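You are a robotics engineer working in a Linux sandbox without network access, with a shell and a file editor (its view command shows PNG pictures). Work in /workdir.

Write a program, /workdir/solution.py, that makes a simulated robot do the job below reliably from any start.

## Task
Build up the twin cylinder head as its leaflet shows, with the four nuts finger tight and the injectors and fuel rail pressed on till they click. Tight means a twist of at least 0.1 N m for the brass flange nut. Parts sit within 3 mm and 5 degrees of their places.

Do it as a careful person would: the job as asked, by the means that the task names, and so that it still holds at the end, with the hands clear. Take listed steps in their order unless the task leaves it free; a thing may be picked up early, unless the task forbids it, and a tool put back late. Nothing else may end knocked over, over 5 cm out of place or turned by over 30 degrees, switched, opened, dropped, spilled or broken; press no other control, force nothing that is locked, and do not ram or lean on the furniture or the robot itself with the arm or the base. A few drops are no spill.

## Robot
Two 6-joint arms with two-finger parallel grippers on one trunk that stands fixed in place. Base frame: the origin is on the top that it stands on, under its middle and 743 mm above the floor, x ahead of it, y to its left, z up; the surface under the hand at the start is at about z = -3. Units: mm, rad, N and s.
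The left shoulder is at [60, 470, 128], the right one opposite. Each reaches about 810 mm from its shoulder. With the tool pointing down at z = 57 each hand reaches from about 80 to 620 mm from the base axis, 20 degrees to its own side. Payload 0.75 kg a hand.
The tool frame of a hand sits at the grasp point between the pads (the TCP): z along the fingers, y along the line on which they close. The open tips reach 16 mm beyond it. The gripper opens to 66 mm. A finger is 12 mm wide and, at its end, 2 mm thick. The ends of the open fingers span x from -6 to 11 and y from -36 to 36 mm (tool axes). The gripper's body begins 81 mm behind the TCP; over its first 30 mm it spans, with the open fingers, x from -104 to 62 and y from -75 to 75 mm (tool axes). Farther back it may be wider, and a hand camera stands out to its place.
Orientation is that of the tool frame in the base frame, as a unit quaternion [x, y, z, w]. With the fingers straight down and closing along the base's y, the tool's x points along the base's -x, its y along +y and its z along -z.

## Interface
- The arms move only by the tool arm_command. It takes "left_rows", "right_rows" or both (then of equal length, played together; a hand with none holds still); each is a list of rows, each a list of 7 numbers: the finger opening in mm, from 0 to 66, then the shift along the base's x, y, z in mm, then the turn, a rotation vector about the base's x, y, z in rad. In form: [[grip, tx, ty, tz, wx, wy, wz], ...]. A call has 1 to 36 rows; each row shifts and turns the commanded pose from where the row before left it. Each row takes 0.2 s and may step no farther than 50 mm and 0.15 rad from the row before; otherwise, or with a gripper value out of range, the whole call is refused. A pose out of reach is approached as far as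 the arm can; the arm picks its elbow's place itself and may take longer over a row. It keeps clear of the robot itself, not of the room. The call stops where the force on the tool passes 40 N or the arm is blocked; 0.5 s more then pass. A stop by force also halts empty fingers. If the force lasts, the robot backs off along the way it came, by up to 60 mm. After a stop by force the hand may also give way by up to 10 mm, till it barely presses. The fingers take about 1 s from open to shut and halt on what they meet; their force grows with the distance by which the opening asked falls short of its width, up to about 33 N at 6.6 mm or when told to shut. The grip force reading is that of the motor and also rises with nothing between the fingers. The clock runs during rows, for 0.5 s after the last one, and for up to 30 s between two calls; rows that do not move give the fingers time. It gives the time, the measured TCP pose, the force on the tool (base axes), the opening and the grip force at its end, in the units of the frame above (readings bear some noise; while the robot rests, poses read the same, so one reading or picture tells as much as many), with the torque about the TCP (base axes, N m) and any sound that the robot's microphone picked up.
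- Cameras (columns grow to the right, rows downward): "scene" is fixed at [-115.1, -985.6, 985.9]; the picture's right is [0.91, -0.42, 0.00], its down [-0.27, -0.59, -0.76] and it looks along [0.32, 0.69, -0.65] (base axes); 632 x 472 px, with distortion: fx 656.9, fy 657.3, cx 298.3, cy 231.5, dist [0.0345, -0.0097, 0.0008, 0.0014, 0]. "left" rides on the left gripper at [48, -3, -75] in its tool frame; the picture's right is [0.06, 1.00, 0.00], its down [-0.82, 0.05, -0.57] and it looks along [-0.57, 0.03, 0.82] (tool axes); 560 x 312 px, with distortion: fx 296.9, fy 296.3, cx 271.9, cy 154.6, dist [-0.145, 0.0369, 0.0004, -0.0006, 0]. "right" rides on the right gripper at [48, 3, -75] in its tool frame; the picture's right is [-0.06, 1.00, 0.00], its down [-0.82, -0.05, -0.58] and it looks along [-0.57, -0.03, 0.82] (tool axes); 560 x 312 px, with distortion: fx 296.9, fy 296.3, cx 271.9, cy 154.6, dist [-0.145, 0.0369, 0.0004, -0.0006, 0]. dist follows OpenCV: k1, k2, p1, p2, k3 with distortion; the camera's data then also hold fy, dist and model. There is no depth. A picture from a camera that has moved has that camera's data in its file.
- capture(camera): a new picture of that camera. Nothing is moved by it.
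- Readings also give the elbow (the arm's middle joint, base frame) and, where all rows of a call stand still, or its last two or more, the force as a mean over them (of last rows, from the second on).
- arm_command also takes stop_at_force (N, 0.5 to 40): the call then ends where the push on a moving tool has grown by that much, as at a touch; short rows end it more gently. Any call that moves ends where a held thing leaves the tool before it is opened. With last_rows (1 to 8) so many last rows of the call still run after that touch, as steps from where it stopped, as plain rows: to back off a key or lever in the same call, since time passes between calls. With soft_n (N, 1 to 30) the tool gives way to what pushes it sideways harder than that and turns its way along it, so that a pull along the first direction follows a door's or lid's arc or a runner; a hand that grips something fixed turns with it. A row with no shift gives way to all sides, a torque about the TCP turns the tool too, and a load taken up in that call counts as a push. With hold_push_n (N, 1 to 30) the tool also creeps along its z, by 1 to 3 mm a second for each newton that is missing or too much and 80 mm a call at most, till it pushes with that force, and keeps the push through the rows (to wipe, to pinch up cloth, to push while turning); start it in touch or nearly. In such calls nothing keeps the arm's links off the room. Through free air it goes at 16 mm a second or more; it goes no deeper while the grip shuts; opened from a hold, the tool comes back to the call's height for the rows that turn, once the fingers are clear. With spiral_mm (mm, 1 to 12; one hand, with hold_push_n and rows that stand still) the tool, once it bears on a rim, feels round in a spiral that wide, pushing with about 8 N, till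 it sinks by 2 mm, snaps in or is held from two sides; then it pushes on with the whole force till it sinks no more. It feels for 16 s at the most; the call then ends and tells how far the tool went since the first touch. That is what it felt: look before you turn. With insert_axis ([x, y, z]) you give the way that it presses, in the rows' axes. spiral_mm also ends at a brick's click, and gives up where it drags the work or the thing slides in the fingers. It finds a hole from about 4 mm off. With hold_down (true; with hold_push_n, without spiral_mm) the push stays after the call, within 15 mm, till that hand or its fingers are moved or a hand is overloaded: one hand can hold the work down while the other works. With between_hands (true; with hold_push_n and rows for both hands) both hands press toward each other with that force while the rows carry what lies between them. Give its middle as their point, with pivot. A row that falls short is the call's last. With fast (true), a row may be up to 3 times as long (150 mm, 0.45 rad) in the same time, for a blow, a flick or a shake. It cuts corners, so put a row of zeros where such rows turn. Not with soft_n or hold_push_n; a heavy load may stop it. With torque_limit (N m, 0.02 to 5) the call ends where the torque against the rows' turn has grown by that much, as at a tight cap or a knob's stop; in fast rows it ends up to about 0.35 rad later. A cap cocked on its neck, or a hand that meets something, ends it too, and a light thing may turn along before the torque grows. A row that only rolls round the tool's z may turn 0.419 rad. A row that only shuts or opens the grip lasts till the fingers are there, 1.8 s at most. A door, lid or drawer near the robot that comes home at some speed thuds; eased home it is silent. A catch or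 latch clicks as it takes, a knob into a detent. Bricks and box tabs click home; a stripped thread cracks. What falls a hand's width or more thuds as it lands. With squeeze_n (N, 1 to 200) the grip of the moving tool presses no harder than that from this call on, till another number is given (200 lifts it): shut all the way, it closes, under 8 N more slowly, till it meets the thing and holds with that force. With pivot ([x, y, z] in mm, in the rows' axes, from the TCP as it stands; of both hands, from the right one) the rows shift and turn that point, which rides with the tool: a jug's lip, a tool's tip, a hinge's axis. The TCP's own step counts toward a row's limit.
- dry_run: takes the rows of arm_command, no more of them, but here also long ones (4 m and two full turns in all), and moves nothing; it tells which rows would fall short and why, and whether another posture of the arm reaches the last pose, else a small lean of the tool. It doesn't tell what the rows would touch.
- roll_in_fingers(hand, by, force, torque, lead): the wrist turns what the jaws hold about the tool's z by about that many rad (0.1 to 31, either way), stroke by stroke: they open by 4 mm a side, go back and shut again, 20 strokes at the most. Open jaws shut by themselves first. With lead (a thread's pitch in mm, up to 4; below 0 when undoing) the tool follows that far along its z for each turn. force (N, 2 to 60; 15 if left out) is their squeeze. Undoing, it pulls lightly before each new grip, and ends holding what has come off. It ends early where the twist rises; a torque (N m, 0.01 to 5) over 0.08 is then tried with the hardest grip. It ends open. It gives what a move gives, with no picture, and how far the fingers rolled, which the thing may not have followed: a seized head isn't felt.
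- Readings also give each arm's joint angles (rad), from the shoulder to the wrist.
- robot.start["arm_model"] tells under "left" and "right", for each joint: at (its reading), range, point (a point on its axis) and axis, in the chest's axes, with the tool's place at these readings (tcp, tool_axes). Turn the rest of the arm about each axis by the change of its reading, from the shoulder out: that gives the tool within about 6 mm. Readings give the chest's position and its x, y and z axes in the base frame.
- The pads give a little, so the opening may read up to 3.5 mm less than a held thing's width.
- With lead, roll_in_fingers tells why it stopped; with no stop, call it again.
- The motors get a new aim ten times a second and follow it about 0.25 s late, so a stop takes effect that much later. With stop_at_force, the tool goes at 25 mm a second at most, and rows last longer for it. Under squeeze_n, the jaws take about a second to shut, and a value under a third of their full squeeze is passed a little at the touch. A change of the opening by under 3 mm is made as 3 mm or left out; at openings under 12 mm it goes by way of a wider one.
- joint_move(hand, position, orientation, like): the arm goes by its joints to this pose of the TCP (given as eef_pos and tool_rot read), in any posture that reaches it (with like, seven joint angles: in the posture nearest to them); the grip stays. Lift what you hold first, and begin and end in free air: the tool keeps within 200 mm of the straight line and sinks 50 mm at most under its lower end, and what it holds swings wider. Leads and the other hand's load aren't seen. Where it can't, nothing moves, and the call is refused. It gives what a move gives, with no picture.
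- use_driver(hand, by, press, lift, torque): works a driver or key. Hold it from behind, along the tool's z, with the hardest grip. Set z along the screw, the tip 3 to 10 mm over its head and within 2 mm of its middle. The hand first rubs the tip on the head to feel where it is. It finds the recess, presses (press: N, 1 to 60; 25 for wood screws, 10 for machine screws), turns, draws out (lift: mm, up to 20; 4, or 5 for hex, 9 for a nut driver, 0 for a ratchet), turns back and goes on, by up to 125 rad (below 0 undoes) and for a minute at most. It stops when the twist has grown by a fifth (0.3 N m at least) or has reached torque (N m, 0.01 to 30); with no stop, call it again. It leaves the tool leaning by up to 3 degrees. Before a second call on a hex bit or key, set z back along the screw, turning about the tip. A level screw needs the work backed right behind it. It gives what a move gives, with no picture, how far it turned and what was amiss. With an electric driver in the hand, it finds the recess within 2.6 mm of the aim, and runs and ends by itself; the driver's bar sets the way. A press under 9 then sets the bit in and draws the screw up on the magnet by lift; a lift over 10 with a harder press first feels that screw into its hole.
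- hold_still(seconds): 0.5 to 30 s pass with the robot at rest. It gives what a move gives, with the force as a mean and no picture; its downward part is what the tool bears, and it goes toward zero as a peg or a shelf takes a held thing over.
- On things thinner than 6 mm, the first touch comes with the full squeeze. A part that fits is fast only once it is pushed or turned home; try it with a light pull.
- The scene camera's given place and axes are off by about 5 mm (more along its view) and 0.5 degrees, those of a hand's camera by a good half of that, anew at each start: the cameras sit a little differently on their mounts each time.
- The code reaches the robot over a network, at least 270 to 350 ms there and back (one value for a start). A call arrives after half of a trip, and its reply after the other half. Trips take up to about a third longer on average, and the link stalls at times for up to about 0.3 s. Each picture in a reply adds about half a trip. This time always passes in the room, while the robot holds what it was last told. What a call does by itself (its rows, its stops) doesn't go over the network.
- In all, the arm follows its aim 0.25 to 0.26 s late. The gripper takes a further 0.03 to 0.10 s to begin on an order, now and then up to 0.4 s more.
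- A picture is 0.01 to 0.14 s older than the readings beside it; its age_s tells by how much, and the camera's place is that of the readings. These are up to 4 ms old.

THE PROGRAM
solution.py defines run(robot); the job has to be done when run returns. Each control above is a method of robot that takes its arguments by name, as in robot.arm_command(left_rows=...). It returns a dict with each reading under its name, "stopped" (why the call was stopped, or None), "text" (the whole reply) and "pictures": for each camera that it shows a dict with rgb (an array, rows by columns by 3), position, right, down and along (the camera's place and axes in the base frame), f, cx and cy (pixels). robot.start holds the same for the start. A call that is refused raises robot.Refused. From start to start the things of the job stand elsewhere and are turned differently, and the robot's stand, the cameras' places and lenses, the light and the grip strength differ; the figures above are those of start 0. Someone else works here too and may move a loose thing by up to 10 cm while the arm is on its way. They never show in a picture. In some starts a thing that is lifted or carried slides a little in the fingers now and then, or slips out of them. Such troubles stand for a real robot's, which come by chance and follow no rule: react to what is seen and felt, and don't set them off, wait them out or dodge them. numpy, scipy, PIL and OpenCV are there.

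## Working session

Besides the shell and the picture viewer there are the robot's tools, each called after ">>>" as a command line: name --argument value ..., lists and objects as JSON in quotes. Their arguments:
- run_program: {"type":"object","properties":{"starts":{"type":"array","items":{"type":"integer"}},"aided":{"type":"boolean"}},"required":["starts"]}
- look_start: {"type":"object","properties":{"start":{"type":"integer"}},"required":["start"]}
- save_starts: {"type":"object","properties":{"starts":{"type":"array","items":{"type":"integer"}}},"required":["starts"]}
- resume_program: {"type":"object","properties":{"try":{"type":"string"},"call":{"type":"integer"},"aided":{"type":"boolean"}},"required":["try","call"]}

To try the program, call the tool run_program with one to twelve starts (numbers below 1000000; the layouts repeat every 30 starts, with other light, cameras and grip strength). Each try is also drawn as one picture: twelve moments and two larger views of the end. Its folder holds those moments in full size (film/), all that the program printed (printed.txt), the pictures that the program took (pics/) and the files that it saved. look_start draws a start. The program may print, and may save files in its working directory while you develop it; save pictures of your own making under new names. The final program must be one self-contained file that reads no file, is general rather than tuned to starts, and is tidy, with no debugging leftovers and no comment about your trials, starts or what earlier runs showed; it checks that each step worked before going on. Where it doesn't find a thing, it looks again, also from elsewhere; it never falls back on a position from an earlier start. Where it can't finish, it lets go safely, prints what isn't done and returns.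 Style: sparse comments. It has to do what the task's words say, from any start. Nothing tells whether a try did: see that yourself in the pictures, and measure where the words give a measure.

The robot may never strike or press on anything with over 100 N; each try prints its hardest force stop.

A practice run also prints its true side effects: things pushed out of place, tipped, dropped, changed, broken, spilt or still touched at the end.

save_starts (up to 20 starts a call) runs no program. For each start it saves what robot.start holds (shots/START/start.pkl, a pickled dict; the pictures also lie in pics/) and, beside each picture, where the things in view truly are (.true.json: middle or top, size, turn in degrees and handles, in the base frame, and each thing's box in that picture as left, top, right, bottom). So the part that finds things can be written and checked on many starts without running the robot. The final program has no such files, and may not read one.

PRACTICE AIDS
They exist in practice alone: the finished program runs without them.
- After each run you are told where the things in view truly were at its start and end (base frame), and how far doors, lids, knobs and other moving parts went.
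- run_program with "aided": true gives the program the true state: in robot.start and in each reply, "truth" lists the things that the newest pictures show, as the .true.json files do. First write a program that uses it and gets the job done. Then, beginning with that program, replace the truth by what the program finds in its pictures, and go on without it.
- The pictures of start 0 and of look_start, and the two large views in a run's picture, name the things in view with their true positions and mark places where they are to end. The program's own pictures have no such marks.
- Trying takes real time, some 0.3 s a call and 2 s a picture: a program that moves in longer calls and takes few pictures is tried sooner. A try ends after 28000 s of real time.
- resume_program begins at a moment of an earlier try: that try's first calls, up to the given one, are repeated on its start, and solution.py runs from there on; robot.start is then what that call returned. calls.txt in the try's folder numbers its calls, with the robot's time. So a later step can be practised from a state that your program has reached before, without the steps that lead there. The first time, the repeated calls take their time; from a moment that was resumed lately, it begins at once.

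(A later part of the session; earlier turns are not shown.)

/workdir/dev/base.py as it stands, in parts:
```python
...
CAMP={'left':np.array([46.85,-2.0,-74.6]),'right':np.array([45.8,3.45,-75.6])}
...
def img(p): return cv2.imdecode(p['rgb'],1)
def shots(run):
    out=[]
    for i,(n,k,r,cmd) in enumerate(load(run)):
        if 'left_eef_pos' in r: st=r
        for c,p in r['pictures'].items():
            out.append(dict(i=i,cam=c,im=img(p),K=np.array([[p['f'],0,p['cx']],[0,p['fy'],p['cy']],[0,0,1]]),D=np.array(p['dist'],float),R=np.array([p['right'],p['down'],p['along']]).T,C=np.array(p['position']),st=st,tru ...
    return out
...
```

```bash
cd /workdir
mkdir -p src; cat > src/a_geom.py <<'E'
"""Builds up the twin cylinder head: tappets, camshaft, caps, nuts, injectors and fuel rail."""
import itertools

import cv2
import numpy as np
from scipy import ndimage
from scipy.spatial.transform import Rotation

# ---------------------------------------------------------------- geometry

EX, EY, EZ = np.eye(3)


def turn(axis, angle):
    """Pose turned about coordinate axis 0, 1 or 2."""
    T = np.eye(4)
    i, j = (axis + 1) % 3, (axis + 2) % 3
    T[i, i] = T[j, j] = np.cos(angle)
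    T[j, i] = np.sin(angle)
    T[i, j] = -T[j, i]
    return T


def shift(x=0.0, y=0.0, z=0.0):
    T = np.eye(4)
    T[:3, 3] = x, y, z
    return T


def spin(rotvec):
    T = np.eye(4)
    T[:3, :3] = cv2.Rodrigues(np.asarray(rotvec, float))[0]
    return T


def inv(T):
    out = np.eye(4)
    out[:3, :3] = T[:3, :3].T
    out[:3, 3] = -T[:3, 3] @ T[:3, :3]
    return out


def apply(T, points):
    return np.asarray(points, float) @ T[:3, :3].T + T[:3, 3]


def norm(v):
    return np.linalg.norm(v, axis=-1)


def unit(v):
    return v / (np.linalg.norm(v, axis=-1, keepdims=True) + 1e-12)


def between(A, B):
    """Shift and rotation vector, in base axes, that lead from pose A to pose B."""
    return np.r_[B[:3, 3] - A[:3, 3], Rotation.from_matrix(B[:3, :3] @ A[:3, :3].T).as_rotvec()]


def moved(T, step):
    out = spin(step[3:]) @ T
    out[:3, 3] = T[:3, 3] + step[:3]
    return out


def ring(radius, count, z=0.0):
    a = np.arange(count) * 2 * np.pi / count
    return np.c_[radius * np.cos(a), radius * np.sin(a), np.full(count, z)]


def grid(*axes):
    return np.stack(np.meshgrid(*axes, indexing="ij"), -1).reshape(-1, len(axes)).astype(float)


DOWN = turn(1, np.pi)

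# ---------------------------------------------------------------- kinematics

SIDE = {"left": -1.0, "right": 1.0}
UPPER_ARM, ELBOW_OFFSET, FOREARM, HAND = 300.0, 59.55, 300.0, 199.8
JOINT_LOW = np.array([-2.0, -1.3, 0.45, -2.9, 0.25, -3.0])
JOINT_HIGH = np.array([2.0, 1.19, 2.75, 2.9, 2.16, 3.0])
JOINT_MID = np.array([0.8, 0.4, 1.1, 0.0, 1.6, 0.0])
TIP_X, TIP_Z, OPEN = 3.0, 16.0, 66.0


class Kinematics:
    """One arm: the model that its readings follow, and the true one as far as it is calibrated."""

    def __init__(self, hand, chest, mount):
        self.side = SIDE[hand]
        self.shoulder = np.array([60.0, -470.0 * self.side, chest[2]])
        self.mount = mount
        x, y, z = self.shoulder
        # kind (shift, turn, joint), axis, nominal value or joint number, spread of its error
        self.chain = [
            ("s", 0, x, 1.0), ("s", 1, y, 1.0), ("s", 2, z, 1.0), ("t", 0, 0, .004), ("t", 1, 0, .004),
            ("j", 2, 0, .04), ("t", 0, 0, .004),
            ("j", 1, 1, .015), ("s", 0, ELBOW_OFFSET, 0.5), ("s", 1, 0, 0.5), ("s", 2, UPPER_ARM, 0.7),
            ("t", 0, 0, .003), ("t", 2, 0, .003),
            ("j", 1, 2, .015), ("t", 0, 0, .003), ("s", 2, FOREARM, 0.7),
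            ("j", 2, 3, .04), ("t", 0, 0, .004),
            ("j", 1, 4, .04), ("t", 0, 0, .005), ("s", 0, 0, 0.3), ("s", 1, 0, 0.3), ("s", 2, HAND, 1.0),
            ("j", 2, 5, .04)]
        self.tool_at = len(self.chain)
        self.chain += [("s", a, 0, 2.0) for a in range(3)] + [("t", a, 0, .004) for a in range(3)]
        # After the chain's errors come each joint's gain error and its sag under gravity.
        self.spread = np.r_[[c[3] for c in self.chain], [.004] * 6, [1e-5, .005, .005, .003, .004, 1e-5]]
        self.error = np.zeros(len(self.spread))
        self.joint_rows = [i for i, c in enumerate(self.chain) if c[0] == "j"]

    def frames(self, q):
        """Elbow, wrist and tool as the readings have them."""
        s = self.side
        elbow = shift(*self.shoulder) @ turn(2, s * q[0]) @ turn(1, q[1]) @ shift(ELBOW_OFFSET, 0, UPPER_ARM)
        wrist = elbow @ turn(1, q[2]) @ shift(z=FOREARM)
        return elbow, wrist, wrist @ turn(2, s * q[3]) @ turn(1, q[4]) @ turn(2, s * q[5]) @ shift(z=HAND)

    def read_pose(self, q):
        return self.frames(q)[2]

    def read_joints(self, T):
        w = T[:3, 3] - HAND * T[:3, 2] - self.shoulder
        upper, crank = np.hypot(ELBOW_OFFSET, UPPER_ARM), np.arctan2(ELBOW_OFFSET, UPPER_ARM)
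        c = np.clip((w @ w - upper ** 2 - FOREARM ** 2) / (2 * upper * FOREARM), -1, 1)
        bend, heading = np.arccos(c), np.arctan2(w[1], w[0])
        lift = np.arctan2(np.hypot(w[0], w[1]), w[2]) - np.arctan2(FOREARM * np.sin(bend), upper + FOREARM * c)
        M = (turn(2, heading) @ turn(1, lift + bend)).T @ T
        s = self.side
        return np.array([s * heading, lift - crank, bend + crank, s * np.arctan2(M[1, 2], M[0, 2]),
                         np.arccos(np.clip(M[2, 2], -1, 1)), s * np.arctan2(M[2, 1], -M[2, 0])])

    def true_poses(self, q, twists=False):
        """True tool and camera; on request also how the camera moves with each error."""
        elbow, wrist, tool = self.frames(q)
        axes = np.array([EZ, elbow[:3, 1], elbow[:3, 1], self.side * wrist[:3, 2],
                         (wrist @ turn(2, self.side * q[3]))[:3, 1], EZ])
        arms = tool[:3, 3] - 100 * tool[:3, 2] - [self.shoulder, self.shoulder, elbow[:3, 3], *[wrist[:3, 3]] * 3]
        load = (arms[:, 0] * axes[:, 1] - arms[:, 1] * axes[:, 0]) / 300
        n = len(self.chain)
        true_q = q + self.error[n:n + 6] * (q - JOINT_MID) + self.error[n + 6:] * load
        T, ways, origins = np.eye(4), np.zeros((n, 3)), np.zeros((n, 3))
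        for i, (kind, axis, value, _) in enumerate(self.chain):
            if i == self.tool_at:
                tool, T = T, T @ shift(*self.mount[:3, 3])
            sign = self.side if kind == "j" and axis == 2 else 1.0
            amount = sign * ((true_q[value] if kind == "j" else value) + self.error[i])
            ways[i], origins[i] = sign * T[:3, axis], T[:3, 3]
            T = shift(*(amount * ways[i])) @ T if kind == "s" else T @ turn(axis, amount)
        camera = T @ shift(*-self.mount[:3, 3]) @ self.mount
        if not twists:
            return tool, camera
        slides = np.array([[c[0] == "s"] for c in self.chain])
        tw = np.where(slides, np.c_[ways, 0 * ways], np.c_[np.cross(origins, ways), ways])
        joints = tw[self.joint_rows]
        return tool, camera, np.vstack([tw, joints * (q - JOINT_MID)[:, None], joints * load[:, None]])

    def true_pose(self, q):
        return self.true_poses(q)[0]

    def solve(self, T, rounds=4):
        """Joint readings at which the tool truly has pose T, or None."""
        aim = T
        for _ in range(rounds):
            q = self.read_joints(aim)
            aim = T @ inv(self.true_pose(q)) @ self.read_pose(q)
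        q = self.read_joints(aim)
        return q if np.all(q > JOINT_LOW) and np.all(q < JOINT_HIGH) else None

    def jacobian(self, q):
        here = self.read_pose(q)
        return np.array([between(here, self.read_pose(q + 1e-5 * e)) for e in np.eye(6)]).T / 1e-5


E
cat > src/b_pic.py <<'E'
# ---------------------------------------------------------------- pictures

def camera_pose(data):
    T = shift(*data["position"])
    T[:3, :3] = Rotation.from_matrix(np.array([data["right"], data["down"], data["along"]]).T).as_matrix()
    return T


def finger_sections(gap):
    """Corners of one finger (on the +y side) in sections from its tip to its root."""
    sections = [(TIP_Z, -2.5, 8.5, 0.0, 1.0), (-20, -13, 19, 1.5, 13), (-48, -23, 27, 3, 22),
                (-58, -26, 33, 4, 25), (-68, -28, 35, 5, 25), (-80, -25, 25, 5, 25)]
    return np.array([grid([x0, x1], [gap / 2 + y0, gap / 2 + y1], [z]) for z, x0, x1, y0, y1 in sections])


def sample(image, uv):
    flat = np.asarray(uv, np.float32).reshape(-1, 1, 2)
    parts = [cv2.remap(image, flat[i:i + 30000], None, cv2.INTER_LINEAR) for i in range(0, len(flat), 30000)]
    return np.concatenate(parts).reshape(np.shape(uv)[:-1] + image.shape[2:])


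class Picture:
    def __init__(self, data, kin=None, gap=OPEN):
        self.rgb = np.asarray(data["rgb"], np.uint8)
        self.focal = np.array([data["f"], data.get("fy", data["f"])])
        self.centre = np.array([data["cx"], data["cy"]])
        self.dist = np.array(data.get("dist", np.zeros(5)), float)
        self.kin, self.gap = kin, gap
        self.camera, self.tool = camera_pose(data), None
        self.marks = []
        self.smooth = cv2.GaussianBlur(self.rgb.astype(np.float32), (0, 0), 0.7)
        self.grey = self.smooth.mean(2)
        self.clear = np.ones(self.grey.shape, np.float32)
        if kin:
            self.q = kin.read_joints(self.camera @ inv(kin.mount))
            self.slack = np.zeros(6)
            self.update()
            self.mask_fingers()

    def update(self):
        self.tool, self.camera = self.kin.true_poses(self.q + self.slack)

    def mask_fingers(self):
        self.clear[:] = 1
        corners = finger_sections(self.gap)[:5]
        fine = np.concatenate([np.linspace(a, b, 4) for a, b in zip(corners, corners[1:])])
        for side in (1, -1):
            uv = self.project(apply(self.tool, fine * [1, side, 1]))
            for a, b in zip(uv, uv[1:]):
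                cv2.fillConvexPoly(self.clear, cv2.convexHull(np.vstack([a, b]).round().astype(np.int32)), 0)
        self.clear = cv2.erode(self.clear, np.ones((3, 3)))

    @property
    def eye(self):
        return self.camera[:3, 3]

    def pixels(self, local):
        x = local[..., :2] / np.maximum(local[..., 2:], 1e-3)
        r2 = np.minimum((x * x).sum(-1, keepdims=True), 2.5)
        k1, k2, p1, p2, k3 = self.dist
        skew = np.array([p2, p1])
        x = np.clip(x, -9, 9)
        x = x * (1 + r2 * (k1 + r2 * (k2 + r2 * k3)) + 2 * (x @ skew)[..., None]) + r2 * skew
        return x * self.focal + self.centre

    def project(self, points):
        return self.pixels((points - self.eye) @ self.camera[:3, :3])

    def rays(self, uv):
        x = ((np.asarray(uv, float) - self.centre) / self.focal).reshape(-1, 1, 2)
        x = cv2.undistortPointsIter(x, np.eye(3), self.dist, None, None, (cv2.TERM_CRITERIA_COUNT, 12, 0))[:, 0]
        return (np.c_[x, np.ones(len(x))] @ self.camera[:3, :3].T).reshape(np.shape(uv)[:-1] + (3,))

    def hit(self, uv, z):
        """Where the rays through these pixels meet the level z."""
        rays = self.rays(uv)
        return self.eye + rays * (z - self.eye[2]) / np.minimum(rays[..., 2:], -1e-3)

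    def sees(self, points):
        return sample(self.clear, self.project(points)) > 0.99

    def dark_spots(self):
        """Pixel outlines of the round dark spots on light ground."""
        ground = cv2.morphologyEx(self.grey, cv2.MORPH_CLOSE, cv2.getStructuringElement(cv2.MORPH_ELLIPSE, (31, 31)))
        dark = ((self.grey < 0.62 * ground) & (ground > 50)).astype(np.uint8)
        spots = []
        for outline in cv2.findContours(dark, cv2.RETR_LIST, cv2.CHAIN_APPROX_NONE)[0]:
            area = cv2.contourArea(outline)
            if len(outline) >= 8 and 6 < area < 900:
                _, (a, b), _ = cv2.fitEllipse(outline)
                if area > 0.85 * np.pi * a * b / 4 and b < 3 * a:
                    spots.append(outline[:, 0].astype(float))
        return spots

    def hole_centre(self, T, radius, start=None):
        """Exact pixel of a dark disc's middle that should lie at pose T, or None if it isn't wholly seen."""
        middle = self.project(T[:3, 3])
        circle = ring(1, 24)
        spokes = self.project(apply(T, circle * radius)) - middle
        if norm(spokes).min() < 1.8:
            return None
        uv = middle if start is None else start
        reach = np.linspace(0.45, 1.55, 34)
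        basis = circle + EZ
        for _ in range(4):
            at = uv + spokes[:, None] * reach[:, None]
            values = sample(self.grey, at)
            rise = np.maximum(np.gradient(values, axis=1), 0) ** 3 + 1e-9
            edge = rise @ reach / rise.sum(1)
            fit = np.linalg.lstsq(basis, edge, rcond=None)[0]
            uv = uv + fit[0] * (spokes[0] - spokes[12]) / 2 + fit[1] * (spokes[6] - spokes[18]) / 2
        whole = sample(self.clear, at).min() > 0.99 and np.all(values[:, 0] < 0.8 * values[:, -1])
        return uv if whole and np.std(edge - basis @ fit) < 0.05 and abs(fit[2] - 1) < 0.17 else None


def finger_tips(pictures):
    """Pixels of the two open fingertips, from pictures with different things behind them."""
    first = pictures[0]
    light = np.log(np.percentile([p.grey for p in pictures], 60, axis=0).astype(np.float32) + 10)
    tips = []
    for side in (1, -1):
        y = side * OPEN / 2
        tip = np.array([TIP_X, y, TIP_Z])
        corners = tip + [[-10.3, side * 0.7, -16], [-5.15, 0, 0], [5.15, 0, 0], [9.3, side * 5.6, -16]]
        uv = first.project(apply(first.tool, corners))
        points = np.vstack([np.linspace(a, b, 12)[1:-1] for a, b in zip(uv, uv[1:])])
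        normals = np.repeat(unit(np.diff(uv, axis=0))[:, ::-1] * [1, -1], 10, axis=0)
        normals *= np.sign(((points - uv.mean(0)) * normals).sum(1))[:, None]
        offset = np.zeros(2)
        for span, step, depth in ((26, 1.0, 2.0), (1.5, 0.1, 0.7)):
            tries = offset + grid(*[np.arange(-span, span + step / 2, step)] * 2)
            at = points + tries[:, None]
            image = light if step == 1.0 else np.exp(light)
            contrast = sample(image, at + depth * normals) - sample(image, at - depth * normals)
            offset = tries[np.sqrt(np.maximum(contrast, 0)).sum(1).argmax()]
        tips.append((tip, first.project(apply(first.tool, tip)) + offset))
    return tips


# ---------------------------------------------------------------- the head, and calibration on it
# Lengths of the head and its parts are for size 1 and are multiplied by the size seen.
# Head frame: origin in the middle of the deck, x away from the manifold, y toward the gear.

MARKS = np.vstack([grid([-37, 37], [-68, 0, 68], [0]), grid([-75], [-40, 40], [-35.7])])
MARK_RADII = np.array([4.55] * 6 + [7.3] * 2)
DECK_HEIGHT = 78.0


class Head:
    """The head's pose and size, found together with the errors of both arms."""

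    def __init__(self):
        self.state = None  # x, y, z, yaw, size
        self.pictures = []
        self.tips = {}

    @property
    def size(self):
        return self.state[4]

    @property
    def pose(self):
        return shift(*self.state[:3]) @ turn(2, self.state[3])

    @property
    def bench(self):
        return self.state[2] - DECK_HEIGHT * self.size

    def at(self, x=0.0, y=0.0, z=0.0):
        return self.pose @ shift(*(self.size * np.array([x, y, z])))

    def match(self, picture):
        """Look for the pattern of the deck's holes anywhere in a picture: (rough state, mark pixels)."""
        found = []
        for outline in picture.dark_spots():
            flat = picture.hit(outline, DECK_HEIGHT - 5)
            width = np.sqrt(cv2.contourArea(flat[:, :2].astype(np.float32)) / np.pi)
            if 2.3 < width < 8 and norm(flat[0] - picture.eye) < 600:
                found.append(outline.mean(0))
        if len(found) < 5:
            return None
        found = np.array(found)
        seen = np.array([picture.hit(found, DECK_HEIGHT - 5 + z)[:, :2] @ [1, 1j] for z in MARKS[:, 2]])
        model = MARKS[:, :2] @ [1, 1j]
        best = (0, None, None, None)
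        for i, k in itertools.combinations(range(6), 2):
            factor = (seen[0][:, None] - seen[0]) / (model[i] - model[k])
            for a, b in np.argwhere((np.abs(np.abs(factor) - 1) < 0.2) & (np.abs(np.angle(factor)) < 0.7)):
                origin = seen[0, a] - factor[a, b] * model[i]
                if self.state is not None and abs(origin - self.state[:2] @ [1, 1j]) > 34:
                    continue
                miss = np.abs((origin + factor[a, b] * model)[:, None] - seen)
                score = np.maximum(0, 1 - (miss.min(1) / 6) ** 2).sum()
                if score > best[0]:
                    best = (score, origin, factor[a, b], miss)
        score, origin, factor, miss = best
        if score < (5.2 if self.state is None else 4.2):
            return None
        state = np.array([origin.real, origin.imag, DECK_HEIGHT - 5, np.angle(factor), abs(factor)])
        return state, {m: found[miss[m].argmin()] for m in range(len(MARKS)) if miss[m].min() < 6}

    def observe(self, picture, search=False):
        """Measure the marks in a picture; without search only where they are expected."""
        state, starts = self.state, dict.fromkeys(range(len(MARKS)))
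        if search:
            state, starts = self.match(picture) or (state, {})
        marks = []
        for m, start in starts.items():
            T = shift(*state[:3]) @ turn(2, state[3]) @ shift(*(MARKS[m] * state[4]))
            uv = picture.hole_centre(T, MARK_RADII[m] * state[4], start)
            if uv is not None:
                marks.append((m, uv))
        if len(marks) < (4 if search else 1):
            return False
        picture.marks = marks
        if self.state is None:
            self.state = state
        if picture not in self.pictures:
            self.pictures.append(picture)
        return True

    def linearise(self, picture):
        """Pixel misses of a picture's marks, and how they change with the head's state and the arm's errors."""
        _, camera, twists = picture.kin.true_poses(picture.q, True)
        points = apply(self.pose, MARKS[[m for m, _ in picture.marks]] * self.size)
        local = apply(inv(camera), points)
        uv = picture.pixels(local)
        slope = np.stack([picture.pixels(local + 1e-3 * row) - uv for row in camera[:3, :3]], -1) / 1e-3
        offsets = points - self.state[:3]
        by_head = np.stack(np.broadcast_arrays(EX, EY, EZ, np.cross(EZ, offsets), offsets / self.size), -1)
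        by_arm = -(twists[:, :3] + np.cross(twists[:, 3:], points[:, None])).transpose(0, 2, 1)
        miss = np.array([seen for _, seen in picture.marks]) - uv
        return miss.ravel(), (slope @ by_head).reshape(-1, 5), (slope @ by_arm).reshape(-1, len(twists))

    def adjust(self, rounds=2):
        """Bundle adjustment over all pictures of the head."""
        kins = list(self.tips)
        n = len(kins[0].spread)
        spread = np.concatenate([[200, 200, 10, 1, 0.1]] + [k.spread for k in kins])
        for left in range(rounds - 1, -1, -1):
            value = np.concatenate([[0, 0, self.bench + 5, 0, self.size - 1]] + [k.error for k in kins])
            normal, pull = np.diag(spread ** -2.0), -value / spread ** 2
            for picture in self.pictures:
                miss, by_head, by_arm = self.linearise(picture)
                cols = np.r_[0:5, 5 + n * kins.index(picture.kin) + np.arange(n)]
                joints = by_arm[:, picture.kin.joint_rows] * 6e-4  # the encoders' steps
                rest = miss
                for _ in range(2):
                    noise = 0.04 + np.repeat(norm(rest.reshape(-1, 2)) ** 2, 2) * 0.2 / 9 ** left
                    weight = np.linalg.inv(np.diag(noise) + joints @ joints.T)
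                    rest = noise * (weight @ miss)
                picture.slack = np.clip(6e-4 * joints.T @ weight @ miss, -.002, .002)
                J = np.c_[by_head, by_arm]
                normal[np.ix_(cols, cols)] += J.T @ weight @ J
                pull[cols] += J.T @ weight @ miss
            for number, kin in enumerate(kins):
                picture, tips = self.tips[kin]
                tool, camera, twists = kin.true_poses(picture.q, True)
                cols = kin.tool_at + np.arange(6)
                for tip, seen in tips:
                    point = apply(tool, tip)
                    uv = picture.pixels(apply(inv(camera), point))
                    drift = twists[cols, :3] + np.cross(twists[cols, 3:], point)
                    J = (picture.pixels(apply(inv(camera), point - 1e-5 * drift)) - uv).T / 1e-5
                    at = 5 + n * number + cols
                    normal[np.ix_(at, at)] += J.T @ J / 0.3 ** 2
                    pull[at] += J.T @ (seen - uv) / 0.3 ** 2
            step = spread * np.linalg.solve(normal * np.outer(spread, spread), pull * spread)
            self.state = self.state + step[:5]
            for number, kin in enumerate(kins):
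                kin.error = kin.error + step[5 + n * number:][:n]
        for picture in self.pictures:
            picture.update()


E
cat > dev/build.py <<'E'
import sys,glob
src=''.join(open(f).read() for f in sorted(glob.glob('/workdir/src/*.py')))
open('/workdir/dev/sol.py','w').write(src.rstrip()+'\n')
if len(sys.argv)>1:
    src+='\n'+open('/workdir/dev/wrap.py').read()+'\n'+open(sys.argv[1]).read()
open('/workdir/solution.py','w').write(src.rstrip()+'\n')
compile(src,'solution.py','exec')
E
python3 dev/build.py; cat > /tmp/k.py <<'E'
import sys; sys.path.insert(0,'/workdir/dev')
from base import load,img,CAMP
from sol import *
import time
np.set_printoptions(precision=2)
RC={'left':[-0.49005,-0.4615,1.4592],'right':[-0.46896,-0.49786,1.57404]}
for run in('006_start12','006_start42','006_start20'):
    log=load(run)
    kin={h:Kinematics(h,[0,0,128],shift(*CAMP[h])@spin(RC[h])) for h in SIDE}
    P=[Picture({**p,'rgb':img(p)[...,::-1]},kin[c]) for n,k,r,_ in log for c,p in r['pictures'].items() if c!='scene']
    H=Head();t=time.time()
    for k in kin.values():
        Q=[p for p in P if p.kin is k]; H.tips[k]=(Q[0],finger_tips(Q))
    print([H.observe(p,True)*len(p.marks) for p in P],H.state,time.time()-t)
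    H.adjust(6); [p.update() for p in P]; [p.mask_fingers() for p in P]
    print([H.observe(p)*len(p.marks) for p in P],H.state,time.time()-t)
    H.adjust(3); print(H.state*[1,1,1,57.3,100],H.bench,time.time()-t)
    r=np.concatenate([[p.project(H.at(*MARKS[m])[:3,3])-uv for m,uv in p.marks] for p in H.pictures]); print('res',r.std(),np.abs(r).max(),'slack',np.std([p.slack for p in H.pictures],0)*1000)
    for k in kin.values():
        print(k.error/k.spread); p,tips=H.tips[k]; p.update(); print([p.project(apply(p.tool,t))-uv for t,uv in tips])
o=[]
for p in(P[5],P[40]):
    im=p.rgb[...,::-1].copy(); im[p.clear<.5,2]+=60; im=cv2.resize(im,None,fx=3,fy=3,interpolation=cv2.INTER_CUBIC)
    for side in(1,-1):
        c=np.array([TIP_X,side*33,TIP_Z])+[[-10.3, side * 0.7, -16], [-5.15, 0, 0], [5.15, 0, 0], [9.3, side * 5.6, -16]]
        cv2.polylines(im,[((p.project(apply(p.tool,c))*3+1)*16).astype(np.int32)],0,(0,255,0),1,cv2.LINE_AA,4)
    o.append(im[150:700])
cv2.imwrite('v/a.jpg',np.vstack(o))
E
python3 /tmp/k.py
```

```text
[0, 0, 0, 0, 0, 0, 7, 5, 0, 7, 0, 0, 0, 0, 6, 6, 0, 0, 6, 0, 0, 0, 0, 5, 6, 0, 8, 0, 0, 6, 5, 6, 5, 6, 5, 0, 5, 5, 0, 5, 5, 6, 0, 4, 5, 0, 0, 5, 4, 5, 5, 0, 7, 8, 0, 4, 5, 7] [352.62 -30.94  73.    -0.09   1.09] 1.1402230262756348
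[3, 3, 3, 3, 6, 4, 7, 5, 4, 8, 5, 2, 5, 6, 6, 6, 4, 3, 6, 6, 4, 5, 3, 5, 6, 7, 8, 4, 5, 7, 5, 6, 5, 6, 6, 4, 4, 6, 5, 5, 5, 6, 6, 5, 5, 7, 3, 5, 4, 5, 5, 3, 7, 8, 5, 5, 5, 7] [344.26   2.82  76.82  -0.01   1.02] 1.4691250324249268
[344.34   2.41  76.65  -0.78 102.38] -3.2050420262070816 1.580625295639038
res 0.07602879907011693 0.4859816342109866 slack [0.19 0.18 0.19 0.18 0.2  0.09]
[ 0.03  1.35  0.07 -0.96 -0.49 -0.97  0.05  0.02 -0.2   0.54 -1.29  0.17  0.1   0.19  0.08 -0.37  1.25  0.47  1.08  0.03  0.29 -0.2  -0.04  0.31  0.19 -0.81  0.61 -1.31  0.82 -0.76 -0.22 -0.25 -0.28
 -0.24 -0.27 -0.04  0.   -0.01 -0.17  0.12 -0.59  0.  ]
[array([-0.3 ,  0.02]), array([0.19, 0.26])]
[-0.03 -1.35 -0.08  0.45 -1.05  0.18 -0.08  0.5  -0.12  0.19 -1.28  0.4  -0.86 -0.01  0.72 -1.46  1.19  0.05 -1.55 -0.58  1.01  0.38 -0.98  0.63  1.56  0.27 -0.69  0.91  0.28  1.19  0.48  0.99  0.5
  0.45  0.37  0.07  0.   -0.2  -0.33 -0.2  -0.21  0.  ]
[array([-0.04,  0.22]), array([ 0.19, -0.12])]
[0, 0, 0, 0, 0, 0, 8, 5, 0, 7, 0, 0, 0, 0, 6, 6, 0, 4, 7, 0, 0, 0, 0, 5, 6, 5, 8, 0, 0, 7, 5, 6, 5, 6, 5, 0, 4, 4, 0, 5, 5, 6, 0, 5, 5, 0, 0, 4, 4, 5, 5, 0, 7, 8, 0, 5, 5, 7] [353.57 -29.17  73.    -0.08   1.09] 1.1685571670532227
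[3, 3, 3, 4, 6, 4, 7, 5, 4, 8, 5, 2, 4, 6, 6, 6, 4, 4, 7, 5, 4, 5, 3, 5, 6, 7, 8, 4, 5, 7, 5, 6, 5, 6, 6, 4, 4, 6, 5, 5, 5, 6, 6, 5, 6, 7, 3, 4, 4, 5, 5, 3, 7, 8, 5, 5, 5, 7] [344.72   2.78  77.23  -0.01   1.02] 1.5116660594940186
[344.35   2.36  77.09  -0.77 102.28] -2.690449300709062 1.6195662021636963
res 0.08015702878574697 0.644337600709548 slack [0.22 0.15 0.18 0.17 0.21 0.09]
[ 0.03  1.19 -0.   -0.89 -0.57 -0.97  0.05 -0.02 -0.2   0.56 -1.18  0.02  0.26  0.24  0.36 -0.57  1.26  0.24  1.05  0.05  0.32  0.1  -0.45  0.26  0.05 -0.51 -0.22 -0.46  1.02  0.73 -0.27 -0.2  -0.42
 -0.13 -0.34 -0.01  0.   -0.1  -0.03  0.09 -0.44  0.  ]
[array([-0.26,  0.2 ]), array([0.18, 0.05])]
[-0.03 -1.19 -0.02  0.45 -0.94  0.12 -0.57  0.39 -0.16 -0.   -1.37 -0.09 -0.41  0.08  0.35 -1.15  1.22 -0.18 -1.59 -0.92  0.93  0.2  -0.89  0.58  0.87 -0.3  -0.93 -0.16  0.4   0.85  0.15  0.72  0.22
  0.46  0.36  0.03  0.   -0.18 -0.18 -0.14  0.18  0.  ]
[array([-0.17,  0.24]), array([0.27, 0.  ])]
[0, 0, 0, 0, 6, 0, 8, 4, 4, 7, 5, 0, 4, 5, 6, 8, 4, 4, 6, 5, 0, 5, 0, 5, 6, 6, 7, 0, 6, 7, 5, 5, 5, 6, 6, 5, 4, 0, 4, 6, 5, 6, 6, 4, 5, 6, 0, 5, 0, 6, 4, 5, 7, 8, 5, 5, 5, 6] [344.26 -41.1   73.    -0.01   1.04] 1.142759084701538
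[3, 1, 2, 3, 6, 2, 8, 4, 5, 8, 5, 1, 5, 5, 6, 7, 4, 4, 5, 6, 2, 5, 2, 4, 6, 6, 7, 3, 6, 7, 5, 5, 5, 6, 6, 5, 4, 6, 5, 6, 5, 6, 6, 4, 5, 7, 2, 5, 4, 6, 5, 5, 8, 8, 5, 5, 5, 6] [347.64 -28.86  71.87  -0.05   1.01] 1.5290894508361816
[347.37 -28.61  71.9   -3.12 101.4 ] -7.194024466894916 1.635390281677246
res 0.07063365289072229 0.29454395682540735 slack [0.17 0.14 0.14 0.14 0.19 0.07]
[ 0.01 -0.27 -0.05 -0.7   0.07 -0.3  -0.25  0.1  -0.11  0.28 -0.98 -0.   -0.07 -0.11 -0.38 -0.44  0.3   0.21  0.4  -0.16  0.73 -0.06  0.19 -0.75 -1.01  0.75 -0.29 -0.86  0.05  0.18 -0.9  -0.51 -0.35
 -0.14 -0.09 -0.1   0.    0.    0.2   0.15 -0.19  0.  ]
[array([-0.36,  0.17]), array([0.13, 0.17])]
[-0.01  0.27  0.07 -0.3  -1.43  0.04 -0.4   0.37 -0.08 -0.13 -0.45 -0.19  0.22  0.47 -0.56 -0.42  0.38  0.12 -0.89 -0.24  0.37  0.49 -0.16  1.22  1.   -1.22  0.26  1.11  1.01  1.68  0.16  0.22 -0.43
  0.17 -0.08  0.02  0.   -0.45  0.08 -0.02 -0.15  0.  ]
[array([-0.42,  0.38]), array([ 0.19, -0.01])]
```

View /workdir/v/a.jpg

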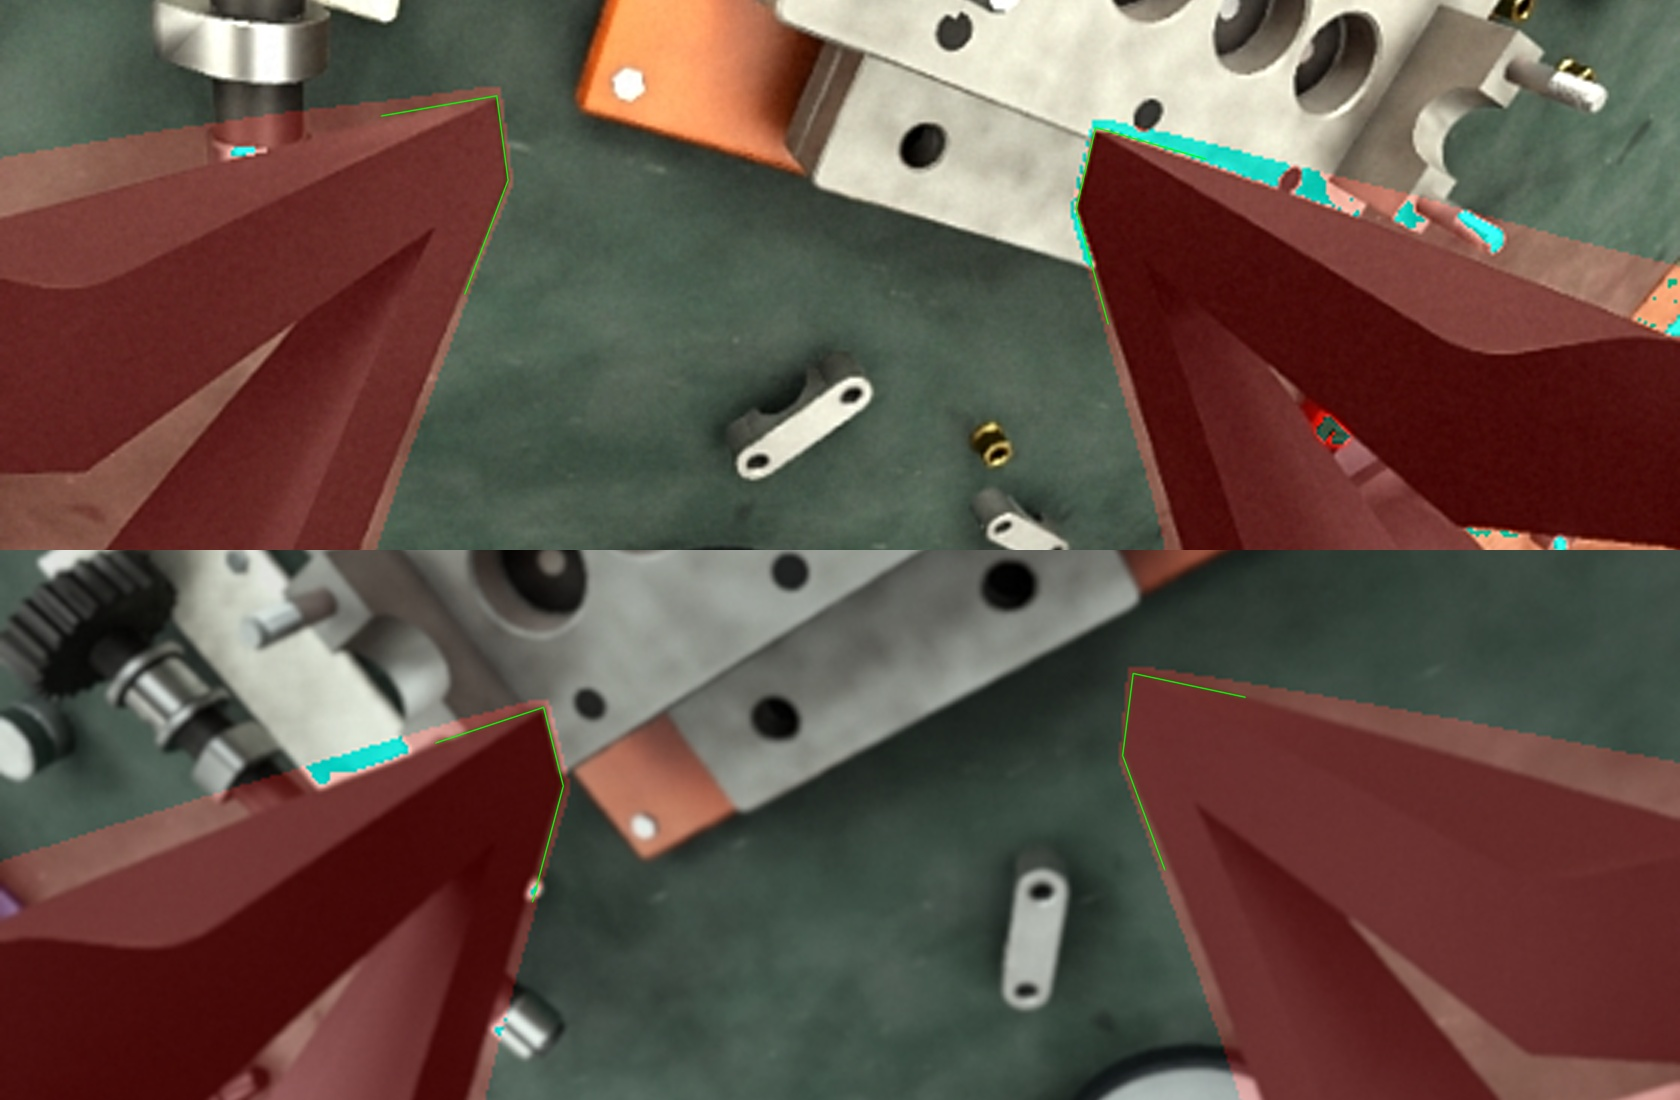

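```bash
cd /workdir && ls -la . src dev runs | head -100
```

```text
.:
total 60
drwxr-xr-x  9 agent agent  4096 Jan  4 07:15 .
drwxr-xr-x 22 root  root   4096 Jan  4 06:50 ..
drwxr-xr-x  3 agent agent  4096 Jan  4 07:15 dev
drwxr-xr-x  2 agent agent  4096 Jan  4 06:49 pics
drwxr-xr-x 10 agent agent  4096 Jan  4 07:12 runs
drwxr-xr-x 36 agent agent  4096 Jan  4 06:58 shots
-rw-r--r--  1 agent agent 20303 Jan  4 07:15 solution.py
drwxr-xr-x  2 agent agent  4096 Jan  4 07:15 src
drwxr-xr-x  3 agent agent  4096 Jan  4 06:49 start0
drwxr-xr-x  2 agent agent  4096 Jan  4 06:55 v

dev:
total 64
drwxr-xr-x 3 agent agent  4096 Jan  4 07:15 .
drwxr-xr-x 9 agent agent  4096 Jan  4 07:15 ..
drwxr-xr-x 2 agent agent  4096 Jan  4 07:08 __pycache__
-rw-r--r-- 1 agent agent  5960 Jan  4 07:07 base.py
-rw-r--r-- 1 agent agent   341 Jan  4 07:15 build.py
-rw-r--r-- 1 agent agent  2876 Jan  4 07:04 cal1.py
-rw-r--r-- 1 agent agent  3012 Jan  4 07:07 cal2.py
-rw-r--r-- 1 agent agent   364 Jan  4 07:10 crop.py
-rw-r--r-- 1 agent agent   846 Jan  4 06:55 mont.py
-rw-r--r-- 1 agent agent 20303 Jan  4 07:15 sol.py
-rw-r--r-- 1 agent agent  1810 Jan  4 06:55 sv.py

runs:
total 40
drwxr-xr-x 10 agent agent 4096 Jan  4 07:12 .
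drwxr-xr-x  9 agent agent 4096 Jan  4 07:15 ..
drwxr-xr-x  3 agent agent 4096 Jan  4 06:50 002_start1
drwxr-xr-x  4 agent agent 4096 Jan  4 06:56 004_start25
drwxr-xr-x  4 agent agent 4096 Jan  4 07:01 006_start12
drwxr-xr-x  4 agent agent 4096 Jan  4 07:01 006_start20
drwxr-xr-x  4 agent agent 4096 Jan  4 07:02 006_start42
drwxr-xr-x  4 agent agent 4096 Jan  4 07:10 007_start12
drwxr-xr-x  4 agent agent 4096 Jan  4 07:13 008_start12
drwxr-xr-x  4 agent agent 4096 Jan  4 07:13 008_start72

src:
total 32
drwxr-xr-x 2 agent agent  4096 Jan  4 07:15 .
drwxr-xr-x 9 agent agent  4096 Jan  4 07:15 ..
-rw-r--r-- 1 agent agent  6911 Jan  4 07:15 a_geom.py
-rw-r--r-- 1 agent agent 13394 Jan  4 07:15 b_pic.py
```

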